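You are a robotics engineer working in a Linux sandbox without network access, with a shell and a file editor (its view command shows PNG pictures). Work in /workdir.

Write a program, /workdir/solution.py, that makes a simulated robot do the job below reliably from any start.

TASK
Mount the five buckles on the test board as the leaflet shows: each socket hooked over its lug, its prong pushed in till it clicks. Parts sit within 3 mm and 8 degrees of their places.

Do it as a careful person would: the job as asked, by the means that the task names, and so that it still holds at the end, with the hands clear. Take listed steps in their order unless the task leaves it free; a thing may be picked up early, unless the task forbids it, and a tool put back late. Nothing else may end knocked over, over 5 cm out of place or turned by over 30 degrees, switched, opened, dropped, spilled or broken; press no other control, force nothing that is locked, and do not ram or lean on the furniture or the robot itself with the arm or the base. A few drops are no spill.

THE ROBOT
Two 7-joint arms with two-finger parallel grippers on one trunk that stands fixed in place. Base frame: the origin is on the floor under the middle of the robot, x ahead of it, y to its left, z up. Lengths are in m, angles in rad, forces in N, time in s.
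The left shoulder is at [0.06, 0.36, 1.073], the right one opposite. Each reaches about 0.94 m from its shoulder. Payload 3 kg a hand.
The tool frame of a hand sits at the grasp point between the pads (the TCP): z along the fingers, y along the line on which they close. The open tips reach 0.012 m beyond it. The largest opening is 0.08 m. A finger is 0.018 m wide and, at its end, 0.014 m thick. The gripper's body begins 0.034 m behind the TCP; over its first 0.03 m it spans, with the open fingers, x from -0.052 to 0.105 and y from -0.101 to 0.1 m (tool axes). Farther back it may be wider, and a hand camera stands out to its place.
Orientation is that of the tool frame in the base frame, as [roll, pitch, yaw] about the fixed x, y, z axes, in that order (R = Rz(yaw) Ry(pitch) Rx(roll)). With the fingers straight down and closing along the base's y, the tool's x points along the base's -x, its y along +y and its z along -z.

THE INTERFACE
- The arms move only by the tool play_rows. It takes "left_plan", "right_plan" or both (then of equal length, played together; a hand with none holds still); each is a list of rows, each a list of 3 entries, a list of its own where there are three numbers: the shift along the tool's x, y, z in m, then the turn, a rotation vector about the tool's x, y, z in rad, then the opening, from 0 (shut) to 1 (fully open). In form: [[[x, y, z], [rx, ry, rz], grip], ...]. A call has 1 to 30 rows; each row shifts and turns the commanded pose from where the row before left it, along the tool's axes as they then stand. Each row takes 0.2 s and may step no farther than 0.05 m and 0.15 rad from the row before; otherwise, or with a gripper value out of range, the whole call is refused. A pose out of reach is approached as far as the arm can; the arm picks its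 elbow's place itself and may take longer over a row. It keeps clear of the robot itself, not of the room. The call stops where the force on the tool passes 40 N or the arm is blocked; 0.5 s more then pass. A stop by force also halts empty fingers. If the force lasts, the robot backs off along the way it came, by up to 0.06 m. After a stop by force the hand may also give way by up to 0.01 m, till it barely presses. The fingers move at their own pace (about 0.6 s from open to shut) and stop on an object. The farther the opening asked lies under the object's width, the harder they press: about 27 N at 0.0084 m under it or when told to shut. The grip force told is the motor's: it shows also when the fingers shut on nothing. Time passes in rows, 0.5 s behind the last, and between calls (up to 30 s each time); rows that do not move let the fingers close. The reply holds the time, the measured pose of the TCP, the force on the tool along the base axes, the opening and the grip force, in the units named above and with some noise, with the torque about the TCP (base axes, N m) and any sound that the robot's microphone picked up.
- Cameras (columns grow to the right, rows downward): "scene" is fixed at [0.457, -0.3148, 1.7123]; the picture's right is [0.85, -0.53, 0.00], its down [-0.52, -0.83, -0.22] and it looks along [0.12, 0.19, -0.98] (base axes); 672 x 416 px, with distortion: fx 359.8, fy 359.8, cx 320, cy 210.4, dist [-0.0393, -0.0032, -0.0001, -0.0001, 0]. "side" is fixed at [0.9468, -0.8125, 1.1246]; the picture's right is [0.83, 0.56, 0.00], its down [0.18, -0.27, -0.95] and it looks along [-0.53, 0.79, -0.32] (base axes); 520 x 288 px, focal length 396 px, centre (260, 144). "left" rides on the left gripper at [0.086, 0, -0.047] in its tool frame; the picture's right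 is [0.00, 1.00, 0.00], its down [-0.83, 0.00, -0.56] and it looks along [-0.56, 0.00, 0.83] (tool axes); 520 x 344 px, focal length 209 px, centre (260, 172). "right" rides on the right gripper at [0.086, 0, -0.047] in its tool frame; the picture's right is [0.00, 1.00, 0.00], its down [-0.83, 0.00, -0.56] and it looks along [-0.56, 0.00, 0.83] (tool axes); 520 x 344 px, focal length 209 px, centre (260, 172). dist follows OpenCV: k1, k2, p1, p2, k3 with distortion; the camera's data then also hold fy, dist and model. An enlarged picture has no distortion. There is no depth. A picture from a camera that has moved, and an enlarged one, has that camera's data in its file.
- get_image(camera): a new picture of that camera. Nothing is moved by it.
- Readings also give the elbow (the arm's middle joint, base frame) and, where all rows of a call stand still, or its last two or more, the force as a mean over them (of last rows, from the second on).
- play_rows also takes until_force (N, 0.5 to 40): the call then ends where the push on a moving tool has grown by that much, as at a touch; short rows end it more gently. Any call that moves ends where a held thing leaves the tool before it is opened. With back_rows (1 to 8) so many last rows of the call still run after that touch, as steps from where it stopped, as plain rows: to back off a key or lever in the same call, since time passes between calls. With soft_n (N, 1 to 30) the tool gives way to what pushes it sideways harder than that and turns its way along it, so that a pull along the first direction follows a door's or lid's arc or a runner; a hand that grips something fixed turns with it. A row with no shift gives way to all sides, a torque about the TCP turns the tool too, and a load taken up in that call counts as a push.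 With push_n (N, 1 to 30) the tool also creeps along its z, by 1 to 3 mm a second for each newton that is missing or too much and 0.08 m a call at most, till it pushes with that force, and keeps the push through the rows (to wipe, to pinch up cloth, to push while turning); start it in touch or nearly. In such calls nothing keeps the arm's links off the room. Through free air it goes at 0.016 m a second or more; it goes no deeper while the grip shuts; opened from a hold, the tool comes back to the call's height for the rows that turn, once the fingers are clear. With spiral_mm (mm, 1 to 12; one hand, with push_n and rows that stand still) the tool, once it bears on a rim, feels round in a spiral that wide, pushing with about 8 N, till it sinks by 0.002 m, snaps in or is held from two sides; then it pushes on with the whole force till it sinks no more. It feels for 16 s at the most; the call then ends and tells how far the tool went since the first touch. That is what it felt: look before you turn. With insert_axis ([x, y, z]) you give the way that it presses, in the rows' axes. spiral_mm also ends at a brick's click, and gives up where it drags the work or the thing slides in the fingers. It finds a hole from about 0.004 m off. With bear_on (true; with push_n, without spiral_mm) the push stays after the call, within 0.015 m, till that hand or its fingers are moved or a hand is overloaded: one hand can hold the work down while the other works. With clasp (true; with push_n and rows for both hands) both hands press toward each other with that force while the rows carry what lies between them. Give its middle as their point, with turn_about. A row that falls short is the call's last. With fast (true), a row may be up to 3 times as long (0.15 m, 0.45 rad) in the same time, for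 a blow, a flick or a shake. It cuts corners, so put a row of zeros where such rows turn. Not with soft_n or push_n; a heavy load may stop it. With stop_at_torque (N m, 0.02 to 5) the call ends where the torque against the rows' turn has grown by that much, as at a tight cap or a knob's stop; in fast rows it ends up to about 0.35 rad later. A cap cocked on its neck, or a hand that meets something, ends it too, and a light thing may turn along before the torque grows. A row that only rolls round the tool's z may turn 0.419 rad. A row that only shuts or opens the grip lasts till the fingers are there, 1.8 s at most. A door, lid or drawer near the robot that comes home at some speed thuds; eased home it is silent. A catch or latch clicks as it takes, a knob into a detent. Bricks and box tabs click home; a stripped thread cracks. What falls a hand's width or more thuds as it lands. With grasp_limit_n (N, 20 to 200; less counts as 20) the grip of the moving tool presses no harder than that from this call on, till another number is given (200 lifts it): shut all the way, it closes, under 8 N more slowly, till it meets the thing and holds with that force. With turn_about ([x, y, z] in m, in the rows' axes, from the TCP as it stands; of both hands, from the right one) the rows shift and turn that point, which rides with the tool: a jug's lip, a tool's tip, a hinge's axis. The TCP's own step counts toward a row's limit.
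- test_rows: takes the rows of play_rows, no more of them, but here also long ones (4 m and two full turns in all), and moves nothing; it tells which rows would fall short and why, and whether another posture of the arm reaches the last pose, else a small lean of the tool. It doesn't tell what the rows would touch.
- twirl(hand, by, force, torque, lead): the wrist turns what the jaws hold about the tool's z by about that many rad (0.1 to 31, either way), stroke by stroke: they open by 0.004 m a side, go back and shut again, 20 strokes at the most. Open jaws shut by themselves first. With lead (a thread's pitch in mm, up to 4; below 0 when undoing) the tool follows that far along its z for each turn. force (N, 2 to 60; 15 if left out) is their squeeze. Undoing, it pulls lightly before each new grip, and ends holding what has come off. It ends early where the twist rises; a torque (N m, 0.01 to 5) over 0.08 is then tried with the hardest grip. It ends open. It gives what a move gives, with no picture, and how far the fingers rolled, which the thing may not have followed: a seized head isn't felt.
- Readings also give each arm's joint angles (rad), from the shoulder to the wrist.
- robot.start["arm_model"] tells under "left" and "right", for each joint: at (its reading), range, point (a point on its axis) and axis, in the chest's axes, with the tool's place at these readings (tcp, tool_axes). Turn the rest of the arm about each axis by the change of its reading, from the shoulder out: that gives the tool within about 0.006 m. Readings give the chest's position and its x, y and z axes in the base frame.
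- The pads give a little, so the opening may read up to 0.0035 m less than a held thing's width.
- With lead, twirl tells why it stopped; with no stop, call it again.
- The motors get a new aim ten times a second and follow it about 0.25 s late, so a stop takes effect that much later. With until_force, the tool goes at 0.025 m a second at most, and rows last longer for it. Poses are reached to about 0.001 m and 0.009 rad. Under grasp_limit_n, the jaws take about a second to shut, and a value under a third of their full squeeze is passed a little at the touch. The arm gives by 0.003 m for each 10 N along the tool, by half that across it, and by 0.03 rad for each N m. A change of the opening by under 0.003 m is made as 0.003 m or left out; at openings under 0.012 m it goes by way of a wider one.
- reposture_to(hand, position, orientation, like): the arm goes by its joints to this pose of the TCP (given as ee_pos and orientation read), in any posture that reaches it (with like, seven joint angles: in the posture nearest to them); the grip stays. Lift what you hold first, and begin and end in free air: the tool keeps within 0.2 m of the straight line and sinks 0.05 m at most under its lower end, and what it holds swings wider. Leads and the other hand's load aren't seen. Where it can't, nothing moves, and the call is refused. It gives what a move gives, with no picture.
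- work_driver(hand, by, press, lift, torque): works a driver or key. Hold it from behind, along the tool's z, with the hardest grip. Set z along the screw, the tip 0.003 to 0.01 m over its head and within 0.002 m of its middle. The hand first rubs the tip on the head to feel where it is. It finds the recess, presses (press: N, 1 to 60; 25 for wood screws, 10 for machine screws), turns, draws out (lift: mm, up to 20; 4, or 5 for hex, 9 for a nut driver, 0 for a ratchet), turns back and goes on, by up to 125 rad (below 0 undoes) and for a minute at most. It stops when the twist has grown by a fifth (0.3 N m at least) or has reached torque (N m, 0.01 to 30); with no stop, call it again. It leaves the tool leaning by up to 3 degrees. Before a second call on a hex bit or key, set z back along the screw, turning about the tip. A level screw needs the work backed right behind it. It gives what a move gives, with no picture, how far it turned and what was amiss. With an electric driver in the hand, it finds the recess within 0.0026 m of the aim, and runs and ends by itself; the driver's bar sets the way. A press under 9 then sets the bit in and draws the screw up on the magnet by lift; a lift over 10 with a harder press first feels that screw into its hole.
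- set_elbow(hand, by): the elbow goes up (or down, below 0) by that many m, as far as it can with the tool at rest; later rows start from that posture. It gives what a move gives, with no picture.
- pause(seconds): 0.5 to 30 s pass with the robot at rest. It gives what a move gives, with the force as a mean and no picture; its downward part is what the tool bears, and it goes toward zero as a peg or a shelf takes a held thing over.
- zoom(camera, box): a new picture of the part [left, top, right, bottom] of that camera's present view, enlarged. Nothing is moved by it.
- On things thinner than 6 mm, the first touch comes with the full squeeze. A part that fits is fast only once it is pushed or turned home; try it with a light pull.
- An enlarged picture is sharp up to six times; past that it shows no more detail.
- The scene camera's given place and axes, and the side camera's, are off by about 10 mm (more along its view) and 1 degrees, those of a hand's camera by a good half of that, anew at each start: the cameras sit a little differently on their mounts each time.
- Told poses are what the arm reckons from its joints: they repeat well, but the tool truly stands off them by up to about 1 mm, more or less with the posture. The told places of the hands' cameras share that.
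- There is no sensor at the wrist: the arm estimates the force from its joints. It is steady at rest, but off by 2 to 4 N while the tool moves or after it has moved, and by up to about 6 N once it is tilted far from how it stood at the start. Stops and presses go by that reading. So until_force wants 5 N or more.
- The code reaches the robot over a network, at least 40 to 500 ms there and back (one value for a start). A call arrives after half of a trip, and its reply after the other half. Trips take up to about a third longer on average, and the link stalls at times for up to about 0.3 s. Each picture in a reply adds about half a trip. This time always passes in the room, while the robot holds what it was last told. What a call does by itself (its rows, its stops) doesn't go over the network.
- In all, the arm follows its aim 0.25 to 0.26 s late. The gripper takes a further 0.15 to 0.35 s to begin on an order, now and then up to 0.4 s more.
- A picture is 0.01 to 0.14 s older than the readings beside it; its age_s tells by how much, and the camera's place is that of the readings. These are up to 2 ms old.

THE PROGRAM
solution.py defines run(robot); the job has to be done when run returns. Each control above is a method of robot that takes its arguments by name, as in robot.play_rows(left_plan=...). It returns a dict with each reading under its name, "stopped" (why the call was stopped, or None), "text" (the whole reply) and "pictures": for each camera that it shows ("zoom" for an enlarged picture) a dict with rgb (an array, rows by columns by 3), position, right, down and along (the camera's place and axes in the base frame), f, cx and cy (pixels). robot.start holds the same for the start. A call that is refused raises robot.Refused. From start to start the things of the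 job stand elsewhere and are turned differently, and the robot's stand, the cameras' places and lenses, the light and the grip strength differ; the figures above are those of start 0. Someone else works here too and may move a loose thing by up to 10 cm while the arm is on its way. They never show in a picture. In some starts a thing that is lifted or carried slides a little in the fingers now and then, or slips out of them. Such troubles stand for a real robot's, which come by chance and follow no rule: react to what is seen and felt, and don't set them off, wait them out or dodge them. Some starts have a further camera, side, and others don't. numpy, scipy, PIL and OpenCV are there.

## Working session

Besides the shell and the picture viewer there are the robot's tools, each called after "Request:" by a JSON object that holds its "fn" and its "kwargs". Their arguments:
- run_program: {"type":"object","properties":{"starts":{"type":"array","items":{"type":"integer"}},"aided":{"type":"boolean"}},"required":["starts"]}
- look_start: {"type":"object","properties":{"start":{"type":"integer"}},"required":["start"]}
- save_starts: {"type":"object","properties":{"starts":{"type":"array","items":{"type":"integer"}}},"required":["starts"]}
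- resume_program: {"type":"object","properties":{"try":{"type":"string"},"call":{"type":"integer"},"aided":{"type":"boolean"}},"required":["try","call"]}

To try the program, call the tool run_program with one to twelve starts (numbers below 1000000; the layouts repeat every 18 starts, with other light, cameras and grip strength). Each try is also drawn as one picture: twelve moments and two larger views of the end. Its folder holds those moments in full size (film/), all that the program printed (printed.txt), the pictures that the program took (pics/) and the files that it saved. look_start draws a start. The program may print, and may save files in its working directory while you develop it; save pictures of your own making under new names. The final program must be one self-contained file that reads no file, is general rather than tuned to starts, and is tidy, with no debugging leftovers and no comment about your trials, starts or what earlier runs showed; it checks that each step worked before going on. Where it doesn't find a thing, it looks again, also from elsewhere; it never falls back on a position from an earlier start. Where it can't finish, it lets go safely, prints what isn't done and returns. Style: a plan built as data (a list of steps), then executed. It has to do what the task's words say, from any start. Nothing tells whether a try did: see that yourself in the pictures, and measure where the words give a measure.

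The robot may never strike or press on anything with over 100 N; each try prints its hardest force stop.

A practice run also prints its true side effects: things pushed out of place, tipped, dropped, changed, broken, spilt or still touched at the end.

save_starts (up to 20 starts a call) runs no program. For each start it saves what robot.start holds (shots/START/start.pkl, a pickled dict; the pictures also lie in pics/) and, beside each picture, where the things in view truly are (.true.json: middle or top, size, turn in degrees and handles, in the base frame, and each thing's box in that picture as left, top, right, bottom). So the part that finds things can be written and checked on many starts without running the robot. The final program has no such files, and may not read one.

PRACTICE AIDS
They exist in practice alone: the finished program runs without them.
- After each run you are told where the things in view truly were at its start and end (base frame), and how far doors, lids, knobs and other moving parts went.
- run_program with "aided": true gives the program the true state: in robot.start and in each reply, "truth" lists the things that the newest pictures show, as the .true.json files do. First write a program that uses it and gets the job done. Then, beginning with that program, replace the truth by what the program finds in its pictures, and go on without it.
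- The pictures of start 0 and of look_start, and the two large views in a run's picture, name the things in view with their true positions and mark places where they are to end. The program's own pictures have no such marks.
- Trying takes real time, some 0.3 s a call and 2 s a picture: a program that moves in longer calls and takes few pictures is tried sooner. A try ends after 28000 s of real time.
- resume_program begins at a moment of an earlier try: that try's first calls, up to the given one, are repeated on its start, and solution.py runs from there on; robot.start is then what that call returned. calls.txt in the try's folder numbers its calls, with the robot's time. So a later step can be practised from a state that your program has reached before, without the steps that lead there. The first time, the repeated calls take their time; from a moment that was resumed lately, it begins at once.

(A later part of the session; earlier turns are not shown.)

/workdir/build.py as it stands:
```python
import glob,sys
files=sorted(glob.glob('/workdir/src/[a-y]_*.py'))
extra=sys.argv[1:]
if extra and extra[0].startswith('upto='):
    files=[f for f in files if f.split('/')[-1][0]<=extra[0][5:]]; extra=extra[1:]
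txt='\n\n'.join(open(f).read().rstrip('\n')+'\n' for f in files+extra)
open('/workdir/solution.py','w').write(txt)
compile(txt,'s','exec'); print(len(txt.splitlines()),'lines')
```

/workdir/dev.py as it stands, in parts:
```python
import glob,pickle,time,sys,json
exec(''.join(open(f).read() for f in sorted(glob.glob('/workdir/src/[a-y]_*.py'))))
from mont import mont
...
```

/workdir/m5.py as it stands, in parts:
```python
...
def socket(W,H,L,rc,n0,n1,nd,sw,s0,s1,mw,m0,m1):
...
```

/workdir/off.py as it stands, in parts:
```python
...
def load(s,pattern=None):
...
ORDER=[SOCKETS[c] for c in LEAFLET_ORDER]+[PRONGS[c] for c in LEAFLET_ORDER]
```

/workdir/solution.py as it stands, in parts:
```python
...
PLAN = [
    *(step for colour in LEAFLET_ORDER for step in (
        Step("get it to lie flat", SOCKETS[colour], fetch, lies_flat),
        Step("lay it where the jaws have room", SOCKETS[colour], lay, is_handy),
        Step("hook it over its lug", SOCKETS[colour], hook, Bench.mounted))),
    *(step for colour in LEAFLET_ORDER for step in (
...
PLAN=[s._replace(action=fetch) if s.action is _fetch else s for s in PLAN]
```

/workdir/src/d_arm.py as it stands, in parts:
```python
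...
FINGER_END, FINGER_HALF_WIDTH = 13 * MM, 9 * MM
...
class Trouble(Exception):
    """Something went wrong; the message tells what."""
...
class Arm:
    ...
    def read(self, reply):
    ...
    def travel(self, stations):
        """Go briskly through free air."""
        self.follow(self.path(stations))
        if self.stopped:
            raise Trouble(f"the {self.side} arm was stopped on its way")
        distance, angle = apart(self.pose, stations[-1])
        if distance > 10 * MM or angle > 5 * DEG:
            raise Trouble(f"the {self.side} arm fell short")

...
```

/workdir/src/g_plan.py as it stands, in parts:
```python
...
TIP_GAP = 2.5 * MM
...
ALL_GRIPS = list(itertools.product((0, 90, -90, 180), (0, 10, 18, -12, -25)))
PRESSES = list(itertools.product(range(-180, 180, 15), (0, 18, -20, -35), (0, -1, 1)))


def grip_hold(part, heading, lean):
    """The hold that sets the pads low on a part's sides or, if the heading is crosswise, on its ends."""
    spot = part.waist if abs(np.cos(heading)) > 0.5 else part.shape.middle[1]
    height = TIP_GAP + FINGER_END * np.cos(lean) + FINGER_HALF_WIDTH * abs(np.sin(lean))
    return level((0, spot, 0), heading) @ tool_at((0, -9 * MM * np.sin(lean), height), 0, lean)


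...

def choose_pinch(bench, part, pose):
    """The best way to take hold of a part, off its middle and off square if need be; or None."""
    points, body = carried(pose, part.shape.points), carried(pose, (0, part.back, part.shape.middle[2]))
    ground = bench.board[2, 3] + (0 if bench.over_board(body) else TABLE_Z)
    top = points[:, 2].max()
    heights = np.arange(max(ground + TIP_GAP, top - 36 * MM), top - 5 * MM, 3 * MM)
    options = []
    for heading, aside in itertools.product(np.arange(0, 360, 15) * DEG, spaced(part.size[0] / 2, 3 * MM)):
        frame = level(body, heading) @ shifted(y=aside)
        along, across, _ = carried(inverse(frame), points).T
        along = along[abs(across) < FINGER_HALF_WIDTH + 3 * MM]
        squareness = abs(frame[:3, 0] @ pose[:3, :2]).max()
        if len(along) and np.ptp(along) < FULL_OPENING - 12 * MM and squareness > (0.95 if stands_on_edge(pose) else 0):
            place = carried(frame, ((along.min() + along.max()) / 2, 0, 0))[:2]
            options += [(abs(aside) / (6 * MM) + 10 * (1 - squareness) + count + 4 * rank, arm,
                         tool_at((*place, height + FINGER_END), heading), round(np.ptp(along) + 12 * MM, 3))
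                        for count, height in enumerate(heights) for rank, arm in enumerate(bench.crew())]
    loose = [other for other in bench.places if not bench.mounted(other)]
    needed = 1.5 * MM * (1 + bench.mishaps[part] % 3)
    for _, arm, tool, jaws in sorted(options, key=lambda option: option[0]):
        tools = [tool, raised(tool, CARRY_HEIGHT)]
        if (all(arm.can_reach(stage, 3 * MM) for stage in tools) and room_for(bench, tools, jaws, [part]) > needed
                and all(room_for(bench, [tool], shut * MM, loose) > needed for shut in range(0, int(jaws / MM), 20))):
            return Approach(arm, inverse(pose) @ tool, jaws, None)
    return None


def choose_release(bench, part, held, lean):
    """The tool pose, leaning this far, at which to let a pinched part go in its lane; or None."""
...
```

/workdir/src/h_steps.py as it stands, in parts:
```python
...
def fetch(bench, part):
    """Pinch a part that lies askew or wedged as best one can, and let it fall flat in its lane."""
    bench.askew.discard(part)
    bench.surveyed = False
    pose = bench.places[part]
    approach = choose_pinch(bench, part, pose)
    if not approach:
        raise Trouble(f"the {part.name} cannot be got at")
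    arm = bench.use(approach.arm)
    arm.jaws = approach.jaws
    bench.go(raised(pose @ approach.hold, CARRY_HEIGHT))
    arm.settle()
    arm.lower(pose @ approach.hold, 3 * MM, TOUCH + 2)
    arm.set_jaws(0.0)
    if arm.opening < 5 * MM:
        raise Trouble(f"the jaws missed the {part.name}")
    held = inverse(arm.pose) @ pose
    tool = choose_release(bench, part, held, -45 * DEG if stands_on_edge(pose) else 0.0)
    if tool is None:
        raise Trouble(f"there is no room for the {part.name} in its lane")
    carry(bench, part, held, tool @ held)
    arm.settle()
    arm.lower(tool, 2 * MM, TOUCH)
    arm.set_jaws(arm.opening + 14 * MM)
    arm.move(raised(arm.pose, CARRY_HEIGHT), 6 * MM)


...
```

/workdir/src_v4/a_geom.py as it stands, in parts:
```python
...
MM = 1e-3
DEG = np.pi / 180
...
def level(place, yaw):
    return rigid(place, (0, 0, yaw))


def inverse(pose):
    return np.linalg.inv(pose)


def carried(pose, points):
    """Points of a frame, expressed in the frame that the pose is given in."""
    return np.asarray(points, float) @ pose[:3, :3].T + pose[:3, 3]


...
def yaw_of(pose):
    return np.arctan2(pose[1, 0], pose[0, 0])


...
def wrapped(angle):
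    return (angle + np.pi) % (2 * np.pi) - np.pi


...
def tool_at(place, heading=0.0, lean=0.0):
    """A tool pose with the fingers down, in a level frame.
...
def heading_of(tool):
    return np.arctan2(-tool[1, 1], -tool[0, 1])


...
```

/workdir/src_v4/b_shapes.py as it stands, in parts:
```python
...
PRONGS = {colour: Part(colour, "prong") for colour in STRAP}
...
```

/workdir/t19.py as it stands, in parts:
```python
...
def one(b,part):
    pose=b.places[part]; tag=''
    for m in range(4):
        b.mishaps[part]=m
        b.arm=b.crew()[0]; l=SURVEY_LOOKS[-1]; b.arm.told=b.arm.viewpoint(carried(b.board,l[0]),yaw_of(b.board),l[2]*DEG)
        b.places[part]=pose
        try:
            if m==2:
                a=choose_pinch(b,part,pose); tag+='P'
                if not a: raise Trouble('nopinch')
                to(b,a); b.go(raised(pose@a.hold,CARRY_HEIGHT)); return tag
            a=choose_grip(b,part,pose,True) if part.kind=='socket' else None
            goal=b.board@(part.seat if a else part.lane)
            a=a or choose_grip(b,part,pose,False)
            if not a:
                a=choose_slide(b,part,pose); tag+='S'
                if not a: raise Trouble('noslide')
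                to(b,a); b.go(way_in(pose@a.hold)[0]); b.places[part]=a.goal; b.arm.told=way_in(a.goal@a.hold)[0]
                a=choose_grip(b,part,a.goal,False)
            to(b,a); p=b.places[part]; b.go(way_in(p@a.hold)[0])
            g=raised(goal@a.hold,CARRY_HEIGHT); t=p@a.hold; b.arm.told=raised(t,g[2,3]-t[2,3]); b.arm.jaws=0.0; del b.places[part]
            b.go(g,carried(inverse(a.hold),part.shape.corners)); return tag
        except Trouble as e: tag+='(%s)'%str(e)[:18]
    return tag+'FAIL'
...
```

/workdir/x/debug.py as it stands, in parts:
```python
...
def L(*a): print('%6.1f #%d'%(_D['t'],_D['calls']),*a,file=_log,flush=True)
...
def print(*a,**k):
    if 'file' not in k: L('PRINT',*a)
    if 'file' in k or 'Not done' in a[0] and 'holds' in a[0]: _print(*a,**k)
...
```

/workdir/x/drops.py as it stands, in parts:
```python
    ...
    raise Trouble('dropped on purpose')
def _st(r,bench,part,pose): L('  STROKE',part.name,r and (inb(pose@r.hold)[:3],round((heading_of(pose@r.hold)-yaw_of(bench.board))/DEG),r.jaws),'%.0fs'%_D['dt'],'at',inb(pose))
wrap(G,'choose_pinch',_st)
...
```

```bash
cd /workdir && grep -h -e PRINT runs/039_start17/log.txt runs/039_start10/log.txt | grep -v 'on purpose' | cut -c1-130; echo; grep -E 'DROP|STROKE|ASKEW|STOP|SLIDE|PRINT|Traceback' runs/039_start9/log.txt | grep -v 'on purpose' | awk '$1>1450' | sed -E 's/([0-9])\.[0-9]+/\1/g; s/, /,/g; s/#[0-9]+ +//' | cut -c1-120 | head -48
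```

```text
 230.8 #147 PRINT green socket, get it to lie flat: the green socket cannot be got at
 443.6 #289 PRINT yellow socket, get it to lie flat: the yellow socket cannot be got at
1934.9 #1188 PRINT red prong, lay it before its socket: the red prong cannot be got at
 165.3 #116 PRINT green socket, get it to lie flat: the jaws missed the green socket
 246.8 #173 PRINT green socket, get it to lie flat: the jaws missed the green socket
1523.7 #1073 PRINT yellow prong, lay it before its socket: the yellow prong is not where it was
1930.1 #1347 PRINT blue prong, lay it before its socket: the blue prong cannot be got at
1968.5 #1372 PRINT blue prong, get it to lie flat: the jaws missed the blue prong

1466 STOP stopped in row 5 (right hand): the held thing left the tool; the commanded pose is now the measured one
1466 PRINT yellow prong,get it to lie flat: the yellow prong did not come up
1508 PRINT yellow prong,lay it before its socket: the yellow prong is not where it was
1537 STROKE yellow prong ([-75,-163,-0],15,np.float64(0)) 0s at [-79,-152,-16,0,-0,21]
1633 DROP red prong edge [ -3. -87.  37.]
1719 SLIDE black prong ('right','hold',[-0,-11,29,-21,-36,115],'jaws 0','slack 22',[-47,-14,-0,0,-0,0]) 0s
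1757 DROP black prong edge [164. -27.  39.]
1815 ASKEW black prong [182,-26,-5,-0,0,-14]
1815 STROKE black prong ([200,-45,-0],45,np.float64(0)) 0s at [182,-26,-5,-0,0,-14]
1845 PRINT black prong,get it to lie flat: the jaws missed the black prong
1902 ASKEW black prong [173,-8,-5,-0,0,-14]
1902 STROKE black prong None 1s at [173,-8,-5,-0,0,-14]
1902 PRINT black prong,get it to lie flat: the black prong cannot be got at
1974 ASKEW black prong [174,-10,-5,-0,-0,-11]
1974 STROKE black prong None 1s at [174,-10,-5,-0,-0,-11]
1974 PRINT black prong,get it to lie flat: the black prong cannot be got at
2047 ASKEW black prong [174,-10,-5,-0,-0,-10]
2047 STROKE black prong None 1s at [174,-10,-5,-0,-0,-10]
2047 PRINT black prong,get it to lie flat: the black prong cannot be got at
2123 ASKEW black prong [173,-10,-5,-0,0,-10]
2123 STROKE black prong None 1s at [173,-10,-5,-0,0,-10]
2123 PRINT black prong,get it to lie flat: the black prong cannot be got at
2196 ASKEW black prong [173,-9,-5,-0,0,-14]
2196 STROKE black prong None 1s at [173,-9,-5,-0,0,-14]
2196 PRINT black prong,get it to lie flat: the black prong cannot be got at
2269 ASKEW black prong [172,-8,-5,-0,0,-14]
2269 STROKE black prong None 1s at [172,-8,-5,-0,0,-14]
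2269 PRINT black prong,get it to lie flat: the black prong cannot be got at
2343 ASKEW black prong [173,-10,-5,-0,0,-10]
2343 STROKE black prong None 1s at [173,-10,-5,-0,0,-10]
2343 PRINT black prong,get it to lie flat: the black prong cannot be got at
2422 ASKEW black prong [173,-10,-5,-0,0,-10]
2422 STROKE black prong None 1s at [173,-10,-5,-0,0,-10]
2422 PRINT black prong,get it to lie flat: the black prong cannot be got at
2499 ASKEW black prong [173,-10,-5,-0,0,-10]
2499 SLIDE blue prong None 0s
2499 PRINT blue prong,lay it before its socket: the blue prong cannot be got at
2574 ASKEW black prong [173,-8,-5,-0,0,-14]
2574 SLIDE blue prong None 0s
2574 PRINT blue prong,lay it before its socket: the blue prong cannot be got at
2649 ASKEW black prong [173,-10,-5,-0,0,-10]
2649 STROKE blue prong None 0s at [198,54,-16,-0,0,-2]
2649 PRINT blue prong,get it to lie flat: the blue prong cannot be got at
2721 ASKEW black prong [173,-10,-5,-0,0,-10]
2721 SLIDE blue prong None 0s
2721 PRINT blue prong,lay it before its socket: the blue prong cannot be got at
2796 ASKEW black prong [173,-10,-5,-0,0,-10]
2796 STROKE blue prong None 0s at [198,54,-16,-0,0,-2]
```

```bash
cd /workdir && python3 - <<'E'
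def sub(p,*pairs):
    p='/workdir/src/'+p; s=open(p).read()
    for a,b in pairs:
        assert s.count(a)==1,(p,a,s.count(a)); s=s.replace(a,b)
    open(p,'w').write(s)
sub('g_plan.py',
('''def grip_hold(part, heading, lean):
''','''def tips_over(place, heading, lean):
    """The tool pose that sets the pads over a place, with their lowest edge at its height."""
    height = FINGER_END * np.cos(lean) + FINGER_HALF_WIDTH * abs(np.sin(lean))
    return level(place, heading) @ tool_at((0, -9 * MM * np.sin(lean), height), 0, lean)


def grip_hold(part, heading, lean):
'''),
('''    height = TIP_GAP + FINGER_END * np.cos(lean) + FINGER_HALF_WIDTH * abs(np.sin(lean))
    return level((0, spot, 0), heading) @ tool_at((0, -9 * MM * np.sin(lean), height), 0, lean)
''','''    return tips_over((0, spot, TIP_GAP), heading, lean)
'''),
("def choose_pinch(bench, part, pose):","def choose_pinch(bench, part, pose, lean):"),
("tool_at((*place, height + FINGER_END), heading)","tips_over((*place, height), heading, lean)"),
("PRESSES = list(","PINCH_LEANS = (0, -25, 18)\nPRESSES = list("),
)
sub('h_steps.py',("""    approach = choose_pinch(bench, part, pose)
""","""    approach = next(filter(None, (choose_pinch(bench, part, pose, lean * DEG) for lean in PINCH_LEANS)), None)
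"""))
s=open('/workdir/x/drops.py').read().replace("def _st(r,bench,part,pose): L('  STROKE',part.name,","def _st(r,bench,part,pose,lean): L('  STROKE',part.name,round(lean/DEG),"); open('/workdir/x/drops.py','w').write(s)
s=open('/workdir/t19.py').read().replace("a=choose_pinch(b,part,pose)","a=next(filter(None,(choose_pinch(b,part,pose,l*DEG) for l in PINCH_LEANS)),None)"); open('/workdir/t19.py','w').write(s)
E
cat > t23.py <<'E'
from off import *
b=load(9,'runs/039_start9/map1.pkl'); first=dict(b.places)
for p in ORDER[:8]: b.places[p]=b.board@p.seat
b.latched={'green','yellow','red'}; part=PRONGS['black']
for x,y,a in ((173,-10,-10),(173,-8,-14),(182,-26,-14),(175,20,10),(176,0,40),(180,-5,80)):
    pose=b.board@level((x*MM,y*MM,-5*MM),a*DEG); b.places[part]=pose; out=[]
    for l in PINCH_LEANS:
        t=time.time(); r=choose_pinch(b,part,pose,l*DEG)
        if r:
            b.arm=r.arm; b.arm.opening=r.jaws-.012; rel=choose_release(b,part,inverse(r.hold),0.0)
        out.append((l,r and ((carried(inverse(b.board),(pose@r.hold)[:3,3])*1e3).round().tolist(),round(wrapped(heading_of(pose@r.hold)-yaw_of(b.board))/DEG),float(r.jaws),rel is not None),'%.1fs'%(time.time()-t)))
    print((x,y,a),out)
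E
python3 t23.py; timeout 500 python3 t19.py 2 6
```

```text
(173, -10, -10) [(0, None, '0.6s'), (-25, ([167.0, -4.0, 11.0], 90, 0.074, True), '0.3s'), (18, ([171.0, -9.0, 11.0], -90, 0.065, True), '0.3s')]
(173, -8, -14) [(0, None, '0.6s'), (-25, ([166.0, -2.0, 8.0], 90, 0.076, True), '0.2s'), (18, ([167.0, -2.0, 14.0], -90, 0.076, True), '0.4s')]
(182, -26, -14) [(0, ([190.0, -61.0, -1.0], 0, 0.033, True), '0.4s'), (-25, ([182.0, -24.0, 2.0], 75, 0.063, True), '0.2s'), (18, ([185.0, -26.0, 2.0], -90, 0.067, True), '0.2s')]
(175, 20, 10) [(0, None, '0.3s'), (-25, ([176.0, 22.0, 11.0], 105, 0.064, True), '0.3s'), (18, ([197.0, -14.0, 2.0], 15, 0.028, True), '0.3s')]
(176, 0, 40) [(0, None, '0.3s'), (-25, ([178.0, 7.0, 11.0], 105, 0.078, True), '0.3s'), (18, ([179.0, 7.0, 11.0], -75, 0.078, True), '0.4s')]
(180, -5, 80) [(0, None, '0.3s'), (-25, ([188.0, -7.0, 14.0], 90, 0.063, True), '0.3s'), (18, ([189.0, -7.0, 14.0], -90, 0.063, True), '0.3s')]
    9 black prong S(there is no clear )S [293. -49. -16.] -5 [ 0.894 -0.249]
Counter({'': 995, 'S': 62, 'S(noslide)S(noslide)P(nopinch)S(noslide)FAIL': 16, 'S(noslide)S(noslide)P': 6, 'S(there is no clear )S': 1})
```

```bash
cd /workdir && echo 'PINCH_LEANS=(-25,0,18)' > x/leanfirst.py && python3 build.py x/debug.py x/drops.py x/leanfirst.py
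```

```text
1827 lines
```

Request:
{"fn": "run_program", "kwargs": {"starts": [9,3]}}

```text
start 9: the program ran to its end; ended at 2213 s after 1475 calls; force stops 0; side effects: none; picture: runs/040_start9/film.png
truly, at the start (base frame, m): buckle socket middle [0.441, 0.011, 0.726], turned -30.0 degrees; buckle socket middle [0.506, -0.01, 0.726], turned -55.0 degrees; buckle socket middle [0.669, 0.243, 0.726], turned -66.0 degrees; buckle socket middle [0.552, -0.091, 0.726], turned -49.0 degrees; buckle socket middle [0.529, 0.139, 0.727], turned -36.0 degrees; buckle prong middle [0.68, -0.15, 0.726], turned -32.0 degrees; buckle prong middle [0.623, -0.12, 0.726], turned -48.0 degrees; buckle prong middle [0.751, -0.233, 0.726], turned -61.0 degrees; buckle prong middle [0.902, -0.107, 0.726], turned -48.0 degrees; buckle prong middle [0.909, -0.195, 0.727], turned -47.0 degrees; test board middle [0.721, -0.007, 0.736], turned -45.0 degrees; door lever middle [0.679, 0.625, 1.021], turned to -0.0 degrees (shut 0.0, open 40.0)
truly, at the end (base frame, m): buckle socket middle [0.661, 0.115, 0.742], turned 134.0 degrees; buckle socket middle [0.697, 0.076, 0.742], turned -45.0 degrees; buckle socket middle [0.737, 0.035, 0.742], turned 136.0 degrees; buckle socket middle [0.78, -0.012, 0.742], turned -45.0 degrees; buckle socket middle [0.829, -0.064, 0.743], turned -45.0 degrees; buckle prong middle [0.648, 0.102, 0.742], turned -46.0 degrees; buckle prong middle [0.684, 0.063, 0.742], turned -45.0 degrees; buckle prong middle [0.724, 0.021, 0.742], turned -44.0 degrees; buckle prong middle [0.767, -0.025, 0.742], turned 135.0 degrees; buckle prong middle [0.815, -0.077, 0.743], turned -45.0 degrees; door lever middle [0.679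, 0.625, 1.021], turned to -0.0 degrees (shut 0.0, open 40.0)
truly, parts that move: door lever turns from 0 (shut) to 40 (open) degrees: -0 at the start, -0 to -0 on the way, -0 at the end; light switch rocker turns from -7 (shut) to 7 (open) degrees: 7 at the start, 7 to 7 on the way, 7 at the end

start 3: the program ran to its end; ended at 2229 s after 1586 calls; force stops 0; side effects: none; picture: runs/040_start3/film.png
truly, at the start (base frame, m): buckle socket middle [0.331, 0.019, 0.726], turned -48.0 degrees; buckle socket middle [0.442, -0.087, 0.726], turned -84.0 degrees; buckle socket middle [0.488, 0.145, 0.726], turned -53.0 degrees; buckle socket middle [0.483, -0.158, 0.726], turned -40.0 degrees; buckle socket middle [0.426, 0.058, 0.727], turned -40.0 degrees; buckle prong middle [0.57, -0.244, 0.726], turned -46.0 degrees; buckle prong middle [0.539, -0.211, 0.726], turned -46.0 degrees; buckle prong middle [0.688, -0.318, 0.726], turned -24.0 degrees; buckle prong middle [0.86, -0.122, 0.726], turned -72.0 degrees; buckle prong middle [0.776, -0.234, 0.727], turned -70.0 degrees; leaflet middle [0.744, 0.156, 0.853], turned -49.0 degrees; test board middle [0.615, -0.042, 0.736], turned -45.0 degrees; bearing block middle [0.746, -0.392, 0.743], turned -39.0 degrees; bearing block middle [0.792, -0.346, 0.743], turned -31.0 degrees; light switch rocker middle [0.802, 0.307, 1.193], turned to 7.0 degrees (shut -7.0, open 7.0); bearing block middle [0.788, -0.435, 0.743], turned -54.0 degrees
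truly, at the end (base frame, m): buckle socket middle [0.555, 0.079, 0.742], turned -45.0 degrees; buckle socket middle [0.592, 0.041, 0.742], turned 135.0 degrees; buckle socket middle [0.631, -0.001, 0.742], turned -45.0 degrees; buckle socket middle [0.674, -0.047, 0.742], turned -45.0 degrees; buckle socket middle [0.722, -0.099, 0.743], turned -45.0 degrees; buckle prong middle [0.542, 0.066, 0.742], turned 135.0 degrees; buckle prong middle [0.579, 0.028, 0.742], turned -45.0 degrees; buckle prong middle [0.618, -0.014, 0.742], turned -45.0 degrees; buckle prong middle [0.661, -0.06, 0.742], turned -45.0 degrees; buckle prong middle [0.709, -0.112, 0.743], turned -45.0 degrees; door lever middle [0.573, 0.589, 1.021], turned to -0.0 degrees (shut 0.0, open 40.0); light switch rocker middle [0.802, 0.307, 1.193], turned to 7.0 degrees (shut -7.0, open 7.0)
truly, parts that move: light switch rocker turns from -7 (shut) to 7 (open) degrees: 7 at the start, 7 to 7 on the way, 7 at the end; door lever turns from 0 (shut) to 40 (open) degrees: -0 at the start, -0 to -0 on the way, -0 at the end
```

```bash
cd /workdir && for s in 9 3; do echo $s drops $(grep -c DROP runs/040_start$s/log.txt) leaning pinches $(grep STROKE runs/040_start$s/log.txt | grep -v None | grep -c ' -25 ') missed $(grep -c 'lie flat: the jaws missed' runs/040_start$s/log.txt) stops $(grep -c STOP runs/040_start$s/log.txt); done
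python3 - <<'E'
p='/workdir/src/a_geom.py'; s=open(p).read()
s='''"""Mount five buckles on the test board: every socket over its lug, then every prong into its socket.

The hand cameras are calibrated on the board, and parts are found by laying drawings of them on the
edges in a picture. The job is the list PLAN at the end of this file: each step has a test that tells
whether it is done, and the first step that is not done is always the next one to be carried out.
"""

'''+s; open(p,'w').write(s)
p='/workdir/src/d_arm.py'; s=open(p).read()
a='''raise Trouble(f"the {self.side} arm was stopped on its way")'''; assert a in s
s=s.replace(a,'''raise Trouble(f"the {self.side} arm did not get through: {self.stopped}")'''); open(p,'w').write(s)
E
python3 build.py; cp -r src src_v5; awk 'length>120' solution.py | wc -l; grep -nEi 'open\(|pickle|truth|debug|imwrite|time\.|start [0-9]|earlier|layout' solution.py; grep -n 'print(' solution.py; grep -nE '^\s*#' solution.py | grep -v -- '-----' | cut -c1-150; md5sum solution.py
```

```text
9 drops 16 leaning pinches 11 missed 1 stops 0
3 drops 15 leaning pinches 12 missed 1 stops 0
1700 lines
0
1676:        print(f"{label}: {trouble}")
1700:            print(f"Not done: the {colour} buckle, from this step on: {left[0].part.name}, {left[0].task}.")
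26:# Poses: 4 x 4 matrices
112:# The kit. Drawings are in mm: x to the right, y the way a prong goes in, z up.
113:# A socket's origin lies under the middle of its mouth and a prong's under the
114:# middle of its shoulder, so the halves of a shut buckle have the same pose.
115:# The board's origin is the middle of its top face.
275:# Pictures
278:# `support` is the share of a thing's edges that were found; `extent` counts edges that coincide only once.
576:# An arm
770:# What else stands on the table
925:# The bench: where things are, and how the arms get about among them
933:# Round the board's middle: how far back and how high a camera goes, with the hand's heading and lean in degrees.
936:# Where a camera goes in the board's frame, again with heading and lean.
954:    # What is where
993:    # Getting about
1054:    # Finding things
1201:# Choosing how to take a part, or how to slide it to where it can be taken
1204:# `hold` is the tool's pose in the part's frame. With a `goal`, shut fingertips slide the part there.
1211:# Headings and leans of the hand in degrees. Mounting needs the jaws on a part's sides and the camera behind it.
1358:# The steps
1417:        # Taken by its ends, a prong is shoved forward till a pad meets its middle tine.
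1606:# The plan
e513f1c210b0fe70c995520cd19c2095  solution.py
```

Request:
{"fn": "run_program", "kwargs": {"starts": [1008,1009,1010,1011,1012,1013,1014,1015,1016]}}

```text
start 1008: the program ran to its end; ended at 472 s after 334 calls; force stops 0; side effects: none; picture: runs/041_start1008/film.png
truly, at the start (base frame, m): buckle socket middle [0.389, -0.078, 0.726], turned -62.0 degrees; buckle socket middle [0.376, 0.024, 0.726], turned -51.0 degrees; buckle socket middle [0.486, 0.178, 0.726], turned -42.0 degrees; buckle socket middle [0.417, -0.171, 0.726], turned -62.0 degrees; buckle socket middle [0.413, 0.073, 0.727], turned -42.0 degrees; buckle prong middle [0.524, -0.265, 0.726], turned -64.0 degrees; buckle prong middle [0.485, -0.233, 0.726], turned -42.0 degrees; buckle prong middle [0.596, -0.322, 0.726], turned -35.0 degrees; buckle prong middle [0.775, -0.172, 0.726], turned -49.0 degrees; buckle prong middle [0.737, -0.243, 0.727], turned -57.0 degrees; light switch rocker middle [0.766, 0.271, 1.193], turned to 7.0 degrees (shut -7.0, open 7.0); leaflet middle [0.778, 0.075, 0.853], turned -37.0 degrees; test board middle [0.58, -0.078, 0.736], turned -45.0 degrees; bearing block middle [0.711, -0.428, 0.743], turned -39.0 degrees; door lever middle [0.538, 0.554, 1.021], turned to -0.0 degrees (shut 0.0, open 40.0); bearing block middle [0.757, -0.382, 0.743], turned -31.0 degrees
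truly, at the end (base frame, m): buckle socket middle [0.52, 0.044, 0.742], turned -45.0 degrees; buckle socket middle [0.556, 0.005, 0.742], turned -45.0 degrees; buckle socket middle [0.595, -0.036, 0.742], turned -45.0 degrees; buckle socket middle [0.638, -0.082, 0.742], turned -45.0 degrees; buckle socket middle [0.687, -0.134, 0.743], turned -45.0 degrees; buckle prong middle [0.507, 0.031, 0.742], turned -45.0 degrees; buckle prong middle [0.543, -0.008, 0.742], turned -45.0 degrees; buckle prong middle [0.582, -0.049, 0.742], turned -45.0 degrees; buckle prong middle [0.625, -0.095, 0.742], turned -45.0 degrees; buckle prong middle [0.674, -0.148, 0.743], turned -45.0 degrees; door lever middle [0.538, 0.554, 1.021], turned to -0.0 degrees (shut 0.0, open 40.0); light switch rocker middle [0.766, 0.271, 1.193], turned to 7.0 degrees (shut -7.0, open 7.0); door middle [0.334, 0.758, 0.999], turned to 0.0 degrees (shut 0.0, open 100.0)
truly, parts that move: light switch rocker turns from -7 (shut) to 7 (open) degrees: 7 at the start, 7 to 7 on the way, 7 at the end; door lever turns from 0 (shut) to 40 (open) degrees: -0 at the start, -0 to -0 on the way, -0 at the end; door turns from 0 (shut) to 100 (open) degrees: 0 at the start, 0 to 0 on the way, 0 at the end

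start 1009: the program ran to its end; ended at 524 s after 353 calls; force stops 0; side effects: none; picture: runs/041_start1009/film.png
truly, at the start (base frame, m): buckle socket middle [0.372, 0.009, 0.726], turned -3.0 degrees; buckle socket middle [0.437, -0.066, 0.726], turned -56.0 degrees; buckle socket middle [0.593, 0.265, 0.726], turned -60.0 degrees; buckle socket middle [0.533, -0.086, 0.726], turned -63.0 degrees; buckle socket middle [0.446, 0.108, 0.727], turned -24.0 degrees; buckle prong middle [0.704, -0.227, 0.726], turned -78.0 degrees; buckle prong middle [0.569, -0.18, 0.726], turned -51.0 degrees; buckle prong middle [0.755, -0.275, 0.726], turned -29.0 degrees; buckle prong middle [0.855, -0.139, 0.726], turned -24.0 degrees; buckle prong middle [0.801, -0.209, 0.727], turned -63.0 degrees; leaflet middle [0.854, 0.124, 0.853], turned -40.0 degrees; test board middle [0.651, -0.007, 0.736], turned -45.0 degrees; bearing block middle [0.781, -0.357, 0.743], turned -39.0 degrees; bearing block middle [0.827, -0.311, 0.743], turned -31.0 degrees; bearing block middle [0.824, -0.4, 0.743], turned -54.0 degrees
truly, at the end (base frame, m): buckle socket middle [0.59, 0.115, 0.742], turned -45.0 degrees; buckle socket middle [0.626, 0.077, 0.742], turned -46.0 degrees; buckle socket middle [0.666, 0.035, 0.742], turned -45.0 degrees; buckle socket middle [0.709, -0.012, 0.742], turned -45.0 degrees; buckle socket middle [0.758, -0.064, 0.743], turned -45.0 degrees; buckle prong middle [0.577, 0.102, 0.742], turned -45.0 degrees; buckle prong middle [0.613, 0.064, 0.742], turned -46.0 degrees; buckle prong middle [0.653, 0.022, 0.742], turned -45.0 degrees; buckle prong middle [0.696, -0.025, 0.742], turned -45.0 degrees; buckle prong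 middle [0.745, -0.078, 0.743], turned -45.0 degrees

start 1010: the program ran to its end; ended at 594 s after 366 calls; force stops 0; side effects: none; picture: runs/041_start1010/film.png
truly, at the start (base frame, m): buckle socket middle [0.284, -0.096, 0.726], turned -30.0 degrees; buckle socket middle [0.36, -0.178, 0.726], turned -62.0 degrees; buckle socket middle [0.477, 0.065, 0.726], turned -25.0 degrees; buckle socket middle [0.433, -0.243, 0.726], turned -75.0 degrees; buckle socket middle [0.423, -0.01, 0.727], turned -31.0 degrees; buckle prong middle [0.546, -0.364, 0.726], turned -54.0 degrees; buckle prong middle [0.525, -0.278, 0.726], turned -52.0 degrees; buckle prong middle [0.626, -0.396, 0.726], turned -6.0 degrees; buckle prong middle [0.812, -0.279, 0.726], turned -23.0 degrees; buckle prong middle [0.743, -0.331, 0.727], turned -61.0 degrees; test board middle [0.58, -0.148, 0.736], turned -45.0 degrees; leaflet middle [0.753, 0.045, 0.853], turned -49.0 degrees; bearing block middle [0.711, -0.499, 0.743], turned -39.0 degrees
truly, at the end (base frame, m): buckle socket middle [0.52, -0.026, 0.742], turned -45.0 degrees; buckle socket middle [0.555, -0.065, 0.742], turned -45.0 degrees; buckle socket middle [0.595, -0.106, 0.742], turned -45.0 degrees; buckle socket middle [0.638, -0.153, 0.742], turned -45.0 degrees; buckle socket middle [0.687, -0.205, 0.743], turned -45.0 degrees; buckle prong middle [0.507, -0.039, 0.742], turned -45.0 degrees; buckle prong middle [0.542, -0.078, 0.742], turned -45.0 degrees; buckle prong middle [0.582, -0.12, 0.742], turned -45.0 degrees; buckle prong middle [0.625, -0.166, 0.742], turned -45.0 degrees; buckle prong middle [0.674, -0.218, 0.743], turned -45.0 degrees; door middle [0.334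, 0.687, 0.999], turned to 0.0 degrees (shut 0.0, open 100.0)
truly, parts that move: door turns from 0 (shut) to 100 (open) degrees: 0 at the start, 0 to 0 on the way, 0 at the end
yellow socket, hook it over its lug: the jaws missed the yellow socket

start 1011: the program ran to its end; ended at 586 s after 372 calls; force stops 0; side effects: none; picture: runs/041_start1011/film.png
truly, at the start (base frame, m): buckle socket middle [0.331, 0.019, 0.726], turned -48.0 degrees; buckle socket middle [0.442, -0.087, 0.726], turned -84.0 degrees; buckle socket middle [0.488, 0.145, 0.726], turned -53.0 degrees; buckle socket middle [0.483, -0.158, 0.726], turned -40.0 degrees; buckle socket middle [0.426, 0.058, 0.727], turned -40.0 degrees; buckle prong middle [0.57, -0.244, 0.726], turned -46.0 degrees; buckle prong middle [0.539, -0.211, 0.726], turned -46.0 degrees; buckle prong middle [0.688, -0.318, 0.726], turned -24.0 degrees; buckle prong middle [0.86, -0.122, 0.726], turned -72.0 degrees; buckle prong middle [0.776, -0.234, 0.727], turned -70.0 degrees; leaflet middle [0.744, 0.156, 0.853], turned -49.0 degrees; light switch rocker middle [0.802, 0.307, 1.193], turned to 7.0 degrees (shut -7.0, open 7.0); test board middle [0.615, -0.042, 0.736], turned -45.0 degrees; door lever middle [0.573, 0.589, 1.021], turned to -0.0 degrees (shut 0.0, open 40.0); bearing block middle [0.746, -0.392, 0.743], turned -39.0 degrees; bearing block middle [0.792, -0.346, 0.743], turned -31.0 degrees
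truly, at the end (base frame, m): buckle socket middle [0.554, 0.079, 0.742], turned -46.0 degrees; buckle socket middle [0.591, 0.041, 0.742], turned -45.0 degrees; buckle socket middle [0.631, 0.0, 0.742], turned -45.0 degrees; buckle socket middle [0.674, -0.048, 0.742], turned -45.0 degrees; buckle socket middle [0.723, -0.099, 0.743], turned -45.0 degrees; buckle prong middle [0.541, 0.066, 0.742], turned -46.0 degrees; buckle prong middle [0.578, 0.028, 0.742], turned -45.0 degrees; buckle prong middle [0.617, -0.013, 0.742], turned -45.0 degrees; buckle prong middle [0.661, -0.061, 0.742], turned -45.0 degrees; buckle prong middle [0.71, -0.113, 0.743], turned -45.0 degrees; door lever middle [0.573, 0.589, 1.021], turned to -0.0 degrees (shut 0.0, open 40.0); light switch rocker middle [0.802, 0.307, 1.193], turned to 7.0 degrees (shut -7.0, open 7.0)
truly, parts that move: light switch rocker turns from -7 (shut) to 7 (open) degrees: 7 at the start, 7 to 7 on the way, 7 at the end; door lever turns from 0 (shut) to 40 (open) degrees: -0 at the start, -0 to -0 on the way, -0 at the end
red prong, lay it before its socket: the right arm did not get through: stopped in row 13 (right hand): the held thing left the tool; the commanded pose is now the measured one

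start 1012: the program ran to its end; ended at 642 s after 477 calls; force stops 0; side effects: none; picture: runs/041_start1012/film.png
truly, at the start (base frame, m): buckle socket middle [0.433, 0.064, 0.726], turned -36.0 degrees; buckle socket middle [0.443, -0.034, 0.726], turned -52.0 degrees; buckle socket middle [0.527, 0.208, 0.726], turned -36.0 degrees; buckle socket middle [0.521, -0.07, 0.726], turned -30.0 degrees; buckle socket middle [0.474, 0.143, 0.727], turned -19.0 degrees; buckle prong middle [0.638, -0.246, 0.726], turned -64.0 degrees; buckle prong middle [0.557, -0.134, 0.726], turned -31.0 degrees; buckle prong middle [0.743, -0.237, 0.726], turned -8.0 degrees; buckle prong middle [0.866, -0.093, 0.726], turned -62.0 degrees; buckle prong middle [0.812, -0.165, 0.727], turned -36.0 degrees; door lever middle [0.609, 0.625, 1.021], turned to -0.0 degrees (shut 0.0, open 40.0); test board middle [0.651, -0.007, 0.736], turned -45.0 degrees; leaflet middle [0.814, 0.204, 0.853], turned -44.0 degrees; bearing block middle [0.781, -0.357, 0.743], turned -39.0 degrees; bearing block middle [0.827, -0.311, 0.743], turned -31.0 degrees; bearing block middle [0.824, -0.4, 0.743], turned -54.0 degrees
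truly, at the end (base frame, m): buckle socket middle [0.59, 0.115, 0.742], turned -45.0 degrees; buckle socket middle [0.626, 0.077, 0.742], turned -45.0 degrees; buckle socket middle [0.666, 0.035, 0.742], turned -45.0 degrees; buckle socket middle [0.709, -0.011, 0.742], turned -45.0 degrees; buckle socket middle [0.757, -0.064, 0.743], turned -45.0 degrees; buckle prong middle [0.577, 0.102, 0.742], turned -45.0 degrees; buckle prong middle [0.613, 0.064, 0.742], turned -45.0 degrees; buckle prong middle [0.653, 0.022, 0.742], turned -45.0 degrees; buckle prong middle [0.696, -0.025, 0.742], turned -45.0 degrees; buckle prong middle [0.744, -0.077, 0.743], turned -45.0 degrees; door lever middle [0.609, 0.625, 1.021], turned to -0.0 degrees (shut 0.0, open 40.0)
truly, parts that move: door lever turns from 0 (shut) to 40 (open) degrees: -0 at the start, -0 to -0 on the way, -0 at the end
green socket, lay it where the jaws have room: the green socket cannot be got at
green socket, lay it where the jaws have room: the green socket cannot be got at

start 1013: the program ran to its end; ended at 600 s after 354 calls; force stops 0; side effects: none; picture: runs/041_start1013/film.png
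truly, at the start (base frame, m): buckle socket middle [0.404, -0.094, 0.726], turned -10.0 degrees; buckle socket middle [0.365, -0.056, 0.726], turned -61.0 degrees; buckle socket middle [0.489, 0.116, 0.726], turned -35.0 degrees; buckle socket middle [0.479, -0.154, 0.726], turned -59.0 degrees; buckle socket middle [0.394, 0.056, 0.727], turned -24.0 degrees; buckle prong middle [0.516, -0.274, 0.726], turned -44.0 degrees; buckle prong middle [0.491, -0.23, 0.726], turned -63.0 degrees; buckle prong middle [0.664, -0.326, 0.726], turned 7.0 degrees; buckle prong middle [0.832, -0.195, 0.726], turned -43.0 degrees; buckle prong middle [0.716, -0.243, 0.727], turned -43.0 degrees; light switch rocker middle [0.766, 0.271, 1.193], turned to 7.0 degrees (shut -7.0, open 7.0); leaflet middle [0.743, 0.088, 0.853], turned -44.0 degrees; bearing block middle [0.711, -0.428, 0.743], turned -39.0 degrees; bearing block middle [0.757, -0.382, 0.743], turned -31.0 degrees; tumbler barrel middle [0.838, -0.343, 0.769], turned 135.0 degrees; bearing block middle [0.753, -0.47, 0.743], turned -54.0 degrees
truly, at the end (base frame, m): buckle socket middle [0.52, 0.044, 0.742], turned -44.0 degrees; buckle socket middle [0.556, 0.006, 0.742], turned -45.0 degrees; buckle socket middle [0.595, -0.036, 0.742], turned -45.0 degrees; buckle socket middle [0.638, -0.082, 0.742], turned -45.0 degrees; buckle socket middle [0.687, -0.134, 0.743], turned -45.0 degrees; buckle prong middle [0.507, 0.031, 0.742], turned -44.0 degrees; buckle prong middle [0.543, -0.007, 0.742], turned -45.0 degrees; buckle prong middle [0.582, -0.049, 0.742], turned -45.0 degrees; buckle prong middle [0.625, -0.095, 0.742], turned -45.0 degrees; buckle prong middle [0.674, -0.147, 0.743], turned -45.0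 degrees; door lever middle [0.538, 0.554, 1.021], turned to -0.0 degrees (shut 0.0, open 40.0); light switch rocker middle [0.766, 0.271, 1.193], turned to 7.0 degrees (shut -7.0, open 7.0); door middle [0.334, 0.758, 0.999], turned to 0.0 degrees (shut 0.0, open 100.0)
truly, parts that move: light switch rocker turns from -7 (shut) to 7 (open) degrees: 7 at the start, 7 to 7 on the way, 7 at the end; door lever turns from 0 (shut) to 40 (open) degrees: -0 at the start, -0 to -0 on the way, -0 at the end; door turns from 0 (shut) to 100 (open) degrees: 0 at the start, 0 to 0 on the way, 0 at the end

start 1014: the program ran to its end; ended at 516 s after 330 calls; force stops 0; side effects: none; picture: runs/041_start1014/film.png
truly, at the start (base frame, m): buckle socket middle [0.308, -0.125, 0.726], turned -51.0 degrees; buckle socket middle [0.385, -0.164, 0.726], turned -65.0 degrees; buckle socket middle [0.491, 0.04, 0.726], turned -59.0 degrees; buckle socket middle [0.437, -0.242, 0.726], turned -67.0 degrees; buckle socket middle [0.411, 0.002, 0.727], turned -75.0 degrees; buckle prong middle [0.532, -0.343, 0.726], turned -34.0 degrees; buckle prong middle [0.51, -0.278, 0.726], turned -36.0 degrees; buckle prong middle [0.608, -0.384, 0.726], turned -34.0 degrees; buckle prong middle [0.768, -0.257, 0.726], turned -40.0 degrees; buckle prong middle [0.713, -0.34, 0.727], turned -41.0 degrees; leaflet middle [0.749, 0.05, 0.853], turned -41.0 degrees; test board middle [0.58, -0.148, 0.736], turned -45.0 degrees; bearing block middle [0.711, -0.499, 0.743], turned -39.0 degrees; bearing block middle [0.757, -0.453, 0.743], turned -31.0 degrees; light switch rocker middle [0.766, 0.2, 1.193], turned to 7.0 degrees (shut -7.0, open 7.0); bearing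 block middle [0.753, -0.541, 0.743], turned -54.0 degrees
truly, at the end (base frame, m): buckle socket middle [0.52, -0.027, 0.742], turned -45.0 degrees; buckle socket middle [0.556, -0.065, 0.742], turned -45.0 degrees; buckle socket middle [0.596, -0.107, 0.742], turned -45.0 degrees; buckle socket middle [0.638, -0.154, 0.742], turned -45.0 degrees; buckle socket middle [0.687, -0.205, 0.743], turned -45.0 degrees; buckle prong middle [0.507, -0.04, 0.742], turned -45.0 degrees; buckle prong middle [0.543, -0.078, 0.742], turned -45.0 degrees; buckle prong middle [0.583, -0.12, 0.742], turned -45.0 degrees; buckle prong middle [0.625, -0.167, 0.742], turned -45.0 degrees; buckle prong middle [0.674, -0.218, 0.743], turned -45.0 degrees; door lever middle [0.538, 0.483, 1.021], turned to -0.0 degrees (shut 0.0, open 40.0); door middle [0.334, 0.687, 0.999], turned to 0.0 degrees (shut 0.0, open 100.0); light switch rocker middle [0.766, 0.2, 1.193], turned to 7.0 degrees (shut -7.0, open 7.0)
truly, parts that move: light switch rocker turns from -7 (shut) to 7 (open) degrees: 7 at the start, 7 to 7 on the way, 7 at the end; door lever turns from 0 (shut) to 40 (open) degrees: -0 at the start, -0 to -0 on the way, -0 at the end; door turns from 0 (shut) to 100 (open) degrees: 0 at the start, 0 to 0 on the way, 0 at the end

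start 1015: the program ran to its end; ended at 603 s after 397 calls; force stops 0; side effects: none; picture: runs/041_start1015/film.png
truly, at the start (base frame, m): buckle socket middle [0.362, 0.038, 0.726], turned -18.0 degrees; buckle socket middle [0.411, -0.083, 0.726], turned -77.0 degrees; buckle socket middle [0.493, 0.173, 0.726], turned -32.0 degrees; buckle socket middle [0.483, -0.152, 0.726], turned -56.0 degrees; buckle socket middle [0.442, 0.118, 0.727], turned -42.0 degrees; buckle prong middle [0.595, -0.226, 0.726], turned -77.0 degrees; buckle prong middle [0.547, -0.18, 0.726], turned -29.0 degrees; buckle prong middle [0.634, -0.301, 0.726], turned -55.0 degrees; buckle prong middle [0.831, -0.214, 0.726], turned -25.0 degrees; buckle prong middle [0.759, -0.256, 0.727], turned -52.0 degrees; light switch rocker middle [0.802, 0.307, 1.193], turned to 7.0 degrees (shut -7.0, open 7.0); leaflet middle [0.744, 0.148, 0.853], turned -41.0 degrees; test board middle [0.615, -0.042, 0.736], turned -45.0 degrees; door lever middle [0.573, 0.589, 1.021], turned to -0.0 degrees (shut 0.0, open 40.0); bearing block middle [0.746, -0.392, 0.743], turned -39.0 degrees; bearing block middle [0.792, -0.346, 0.743], turned -31.0 degrees
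truly, at the end (base frame, m): buckle socket middle [0.556, 0.079, 0.742], turned -45.0 degrees; buckle socket middle [0.59, 0.041, 0.742], turned -45.0 degrees; buckle socket middle [0.63, 0.0, 0.742], turned -45.0 degrees; buckle socket middle [0.673, -0.047, 0.742], turned -46.0 degrees; buckle socket middle [0.722, -0.099, 0.743], turned -45.0 degrees; buckle prong middle [0.542, 0.066, 0.742], turned -45.0 degrees; buckle prong middle [0.577, 0.028, 0.742], turned -45.0 degrees; buckle prong middle [0.617, -0.014, 0.742], turned -45.0 degrees; buckle prong middle [0.66, -0.06, 0.742], turned -46.0 degrees; buckle prong middle [0.709, -0.112, 0.743], turned -45.0 degrees; door lever middle [0.573, 0.589, 1.021], turned to -0.0 degrees (shut 0.0, open 40.0); light switch rocker middle [0.802, 0.307, 1.193], turned to 7.0 degrees (shut -7.0, open 7.0)
truly, parts that move: light switch rocker turns from -7 (shut) to 7 (open) degrees: 7 at the start, 7 to 7 on the way, 7 at the end; door lever turns from 0 (shut) to 40 (open) degrees: -0 at the start, -0 to -0 on the way, -0 at the end
red prong, lay it before its socket: the right arm did not get through: stopped in row 5 (right hand): the held thing left the tool; the commanded pose is now the measured one
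blue prong, lay it before its socket: the jaws missed the blue prong

start 1016: the program ran to its end; ended at 781 s after 595 calls; force stops 0; side effects: none; picture: runs/041_start1016/film.png
truly, at the start (base frame, m): buckle socket middle [0.329, -0.008, 0.726], turned -14.0 degrees; buckle socket middle [0.418, -0.087, 0.726], turned -53.0 degrees; buckle socket middle [0.483, 0.161, 0.726], turned -22.0 degrees; buckle socket middle [0.416, -0.171, 0.726], turned -57.0 degrees; buckle socket middle [0.408, 0.062, 0.727], turned -60.0 degrees; buckle prong middle [0.611, -0.314, 0.726], turned -57.0 degrees; buckle prong middle [0.507, -0.202, 0.726], turned -23.0 degrees; buckle prong middle [0.672, -0.346, 0.726], turned -45.0 degrees; buckle prong middle [0.825, -0.205, 0.726], turned -30.0 degrees; buckle prong middle [0.757, -0.283, 0.727], turned -63.0 degrees; light switch rocker middle [0.766, 0.271, 1.193], turned to 7.0 degrees (shut -7.0, open 7.0); leaflet middle [0.75, 0.114, 0.853], turned -41.0 degrees; test board middle [0.58, -0.078, 0.736], turned -45.0 degrees; door lever middle [0.538, 0.554, 1.021], turned to -0.0 degrees (shut 0.0, open 40.0); bearing block middle [0.711, -0.428, 0.743], turned -39.0 degrees; bearing block middle [0.757, -0.382, 0.743], turned -31.0 degrees
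truly, at the end (base frame, m): buckle socket middle [0.52, 0.044, 0.742], turned -45.0 degrees; buckle socket middle [0.556, 0.006, 0.742], turned -46.0 degrees; buckle socket middle [0.595, -0.036, 0.742], turned -46.0 degrees; buckle socket middle [0.639, -0.082, 0.742], turned -45.0 degrees; buckle socket middle [0.687, -0.134, 0.743], turned -45.0 degrees; buckle prong middle [0.507, 0.031, 0.742], turned -45.0 degrees; buckle prong middle [0.542, -0.007, 0.742], turned -46.0 degrees; buckle prong middle [0.582, -0.049, 0.742], turned -46.0 degrees; buckle prong middle [0.625, -0.096, 0.742], turned -45.0 degrees; buckle prong middle [0.673, -0.148, 0.743], turned -45.0 degrees; door lever middle [0.538, 0.554, 1.021], turned to -0.0 degrees (shut 0.0, open 40.0); light switch rocker middle [0.766, 0.271, 1.193], turned to 7.0 degrees (shut -7.0, open 7.0); door middle [0.334, 0.758, 0.999], turned to 0.0 degrees (shut 0.0, open 100.0)
truly, parts that move: light switch rocker turns from -7 (shut) to 7 (open) degrees: 7 at the start, 7 to 7 on the way, 7 at the end; door lever turns from 0 (shut) to 40 (open) degrees: -0 at the start, -0 to -0 on the way, -0 at the end; door turns from 0 (shut) to 100 (open) degrees: 0 at the start, 0 to 0 on the way, 0 at the end
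green socket, lay it where the jaws have room: the green socket cannot be got at
green socket, lay it where the jaws have room: the green socket cannot be got at
green socket, get it to lie flat: the green socket cannot be got at
green socket, lay it where the jaws have room: the green socket cannot be got at
green socket, get it to lie flat: the green socket cannot be got at
green socket, lay it where the jaws have room: the green socket cannot be got at
```

```bash
cd /workdir && cp solution.py final_v5.py && cat > x/first_only.py <<'E'
PLAN=PLAN[:3]
E
python3 build.py x/debug.py x/first_only.py
```

```text
1802 lines
```

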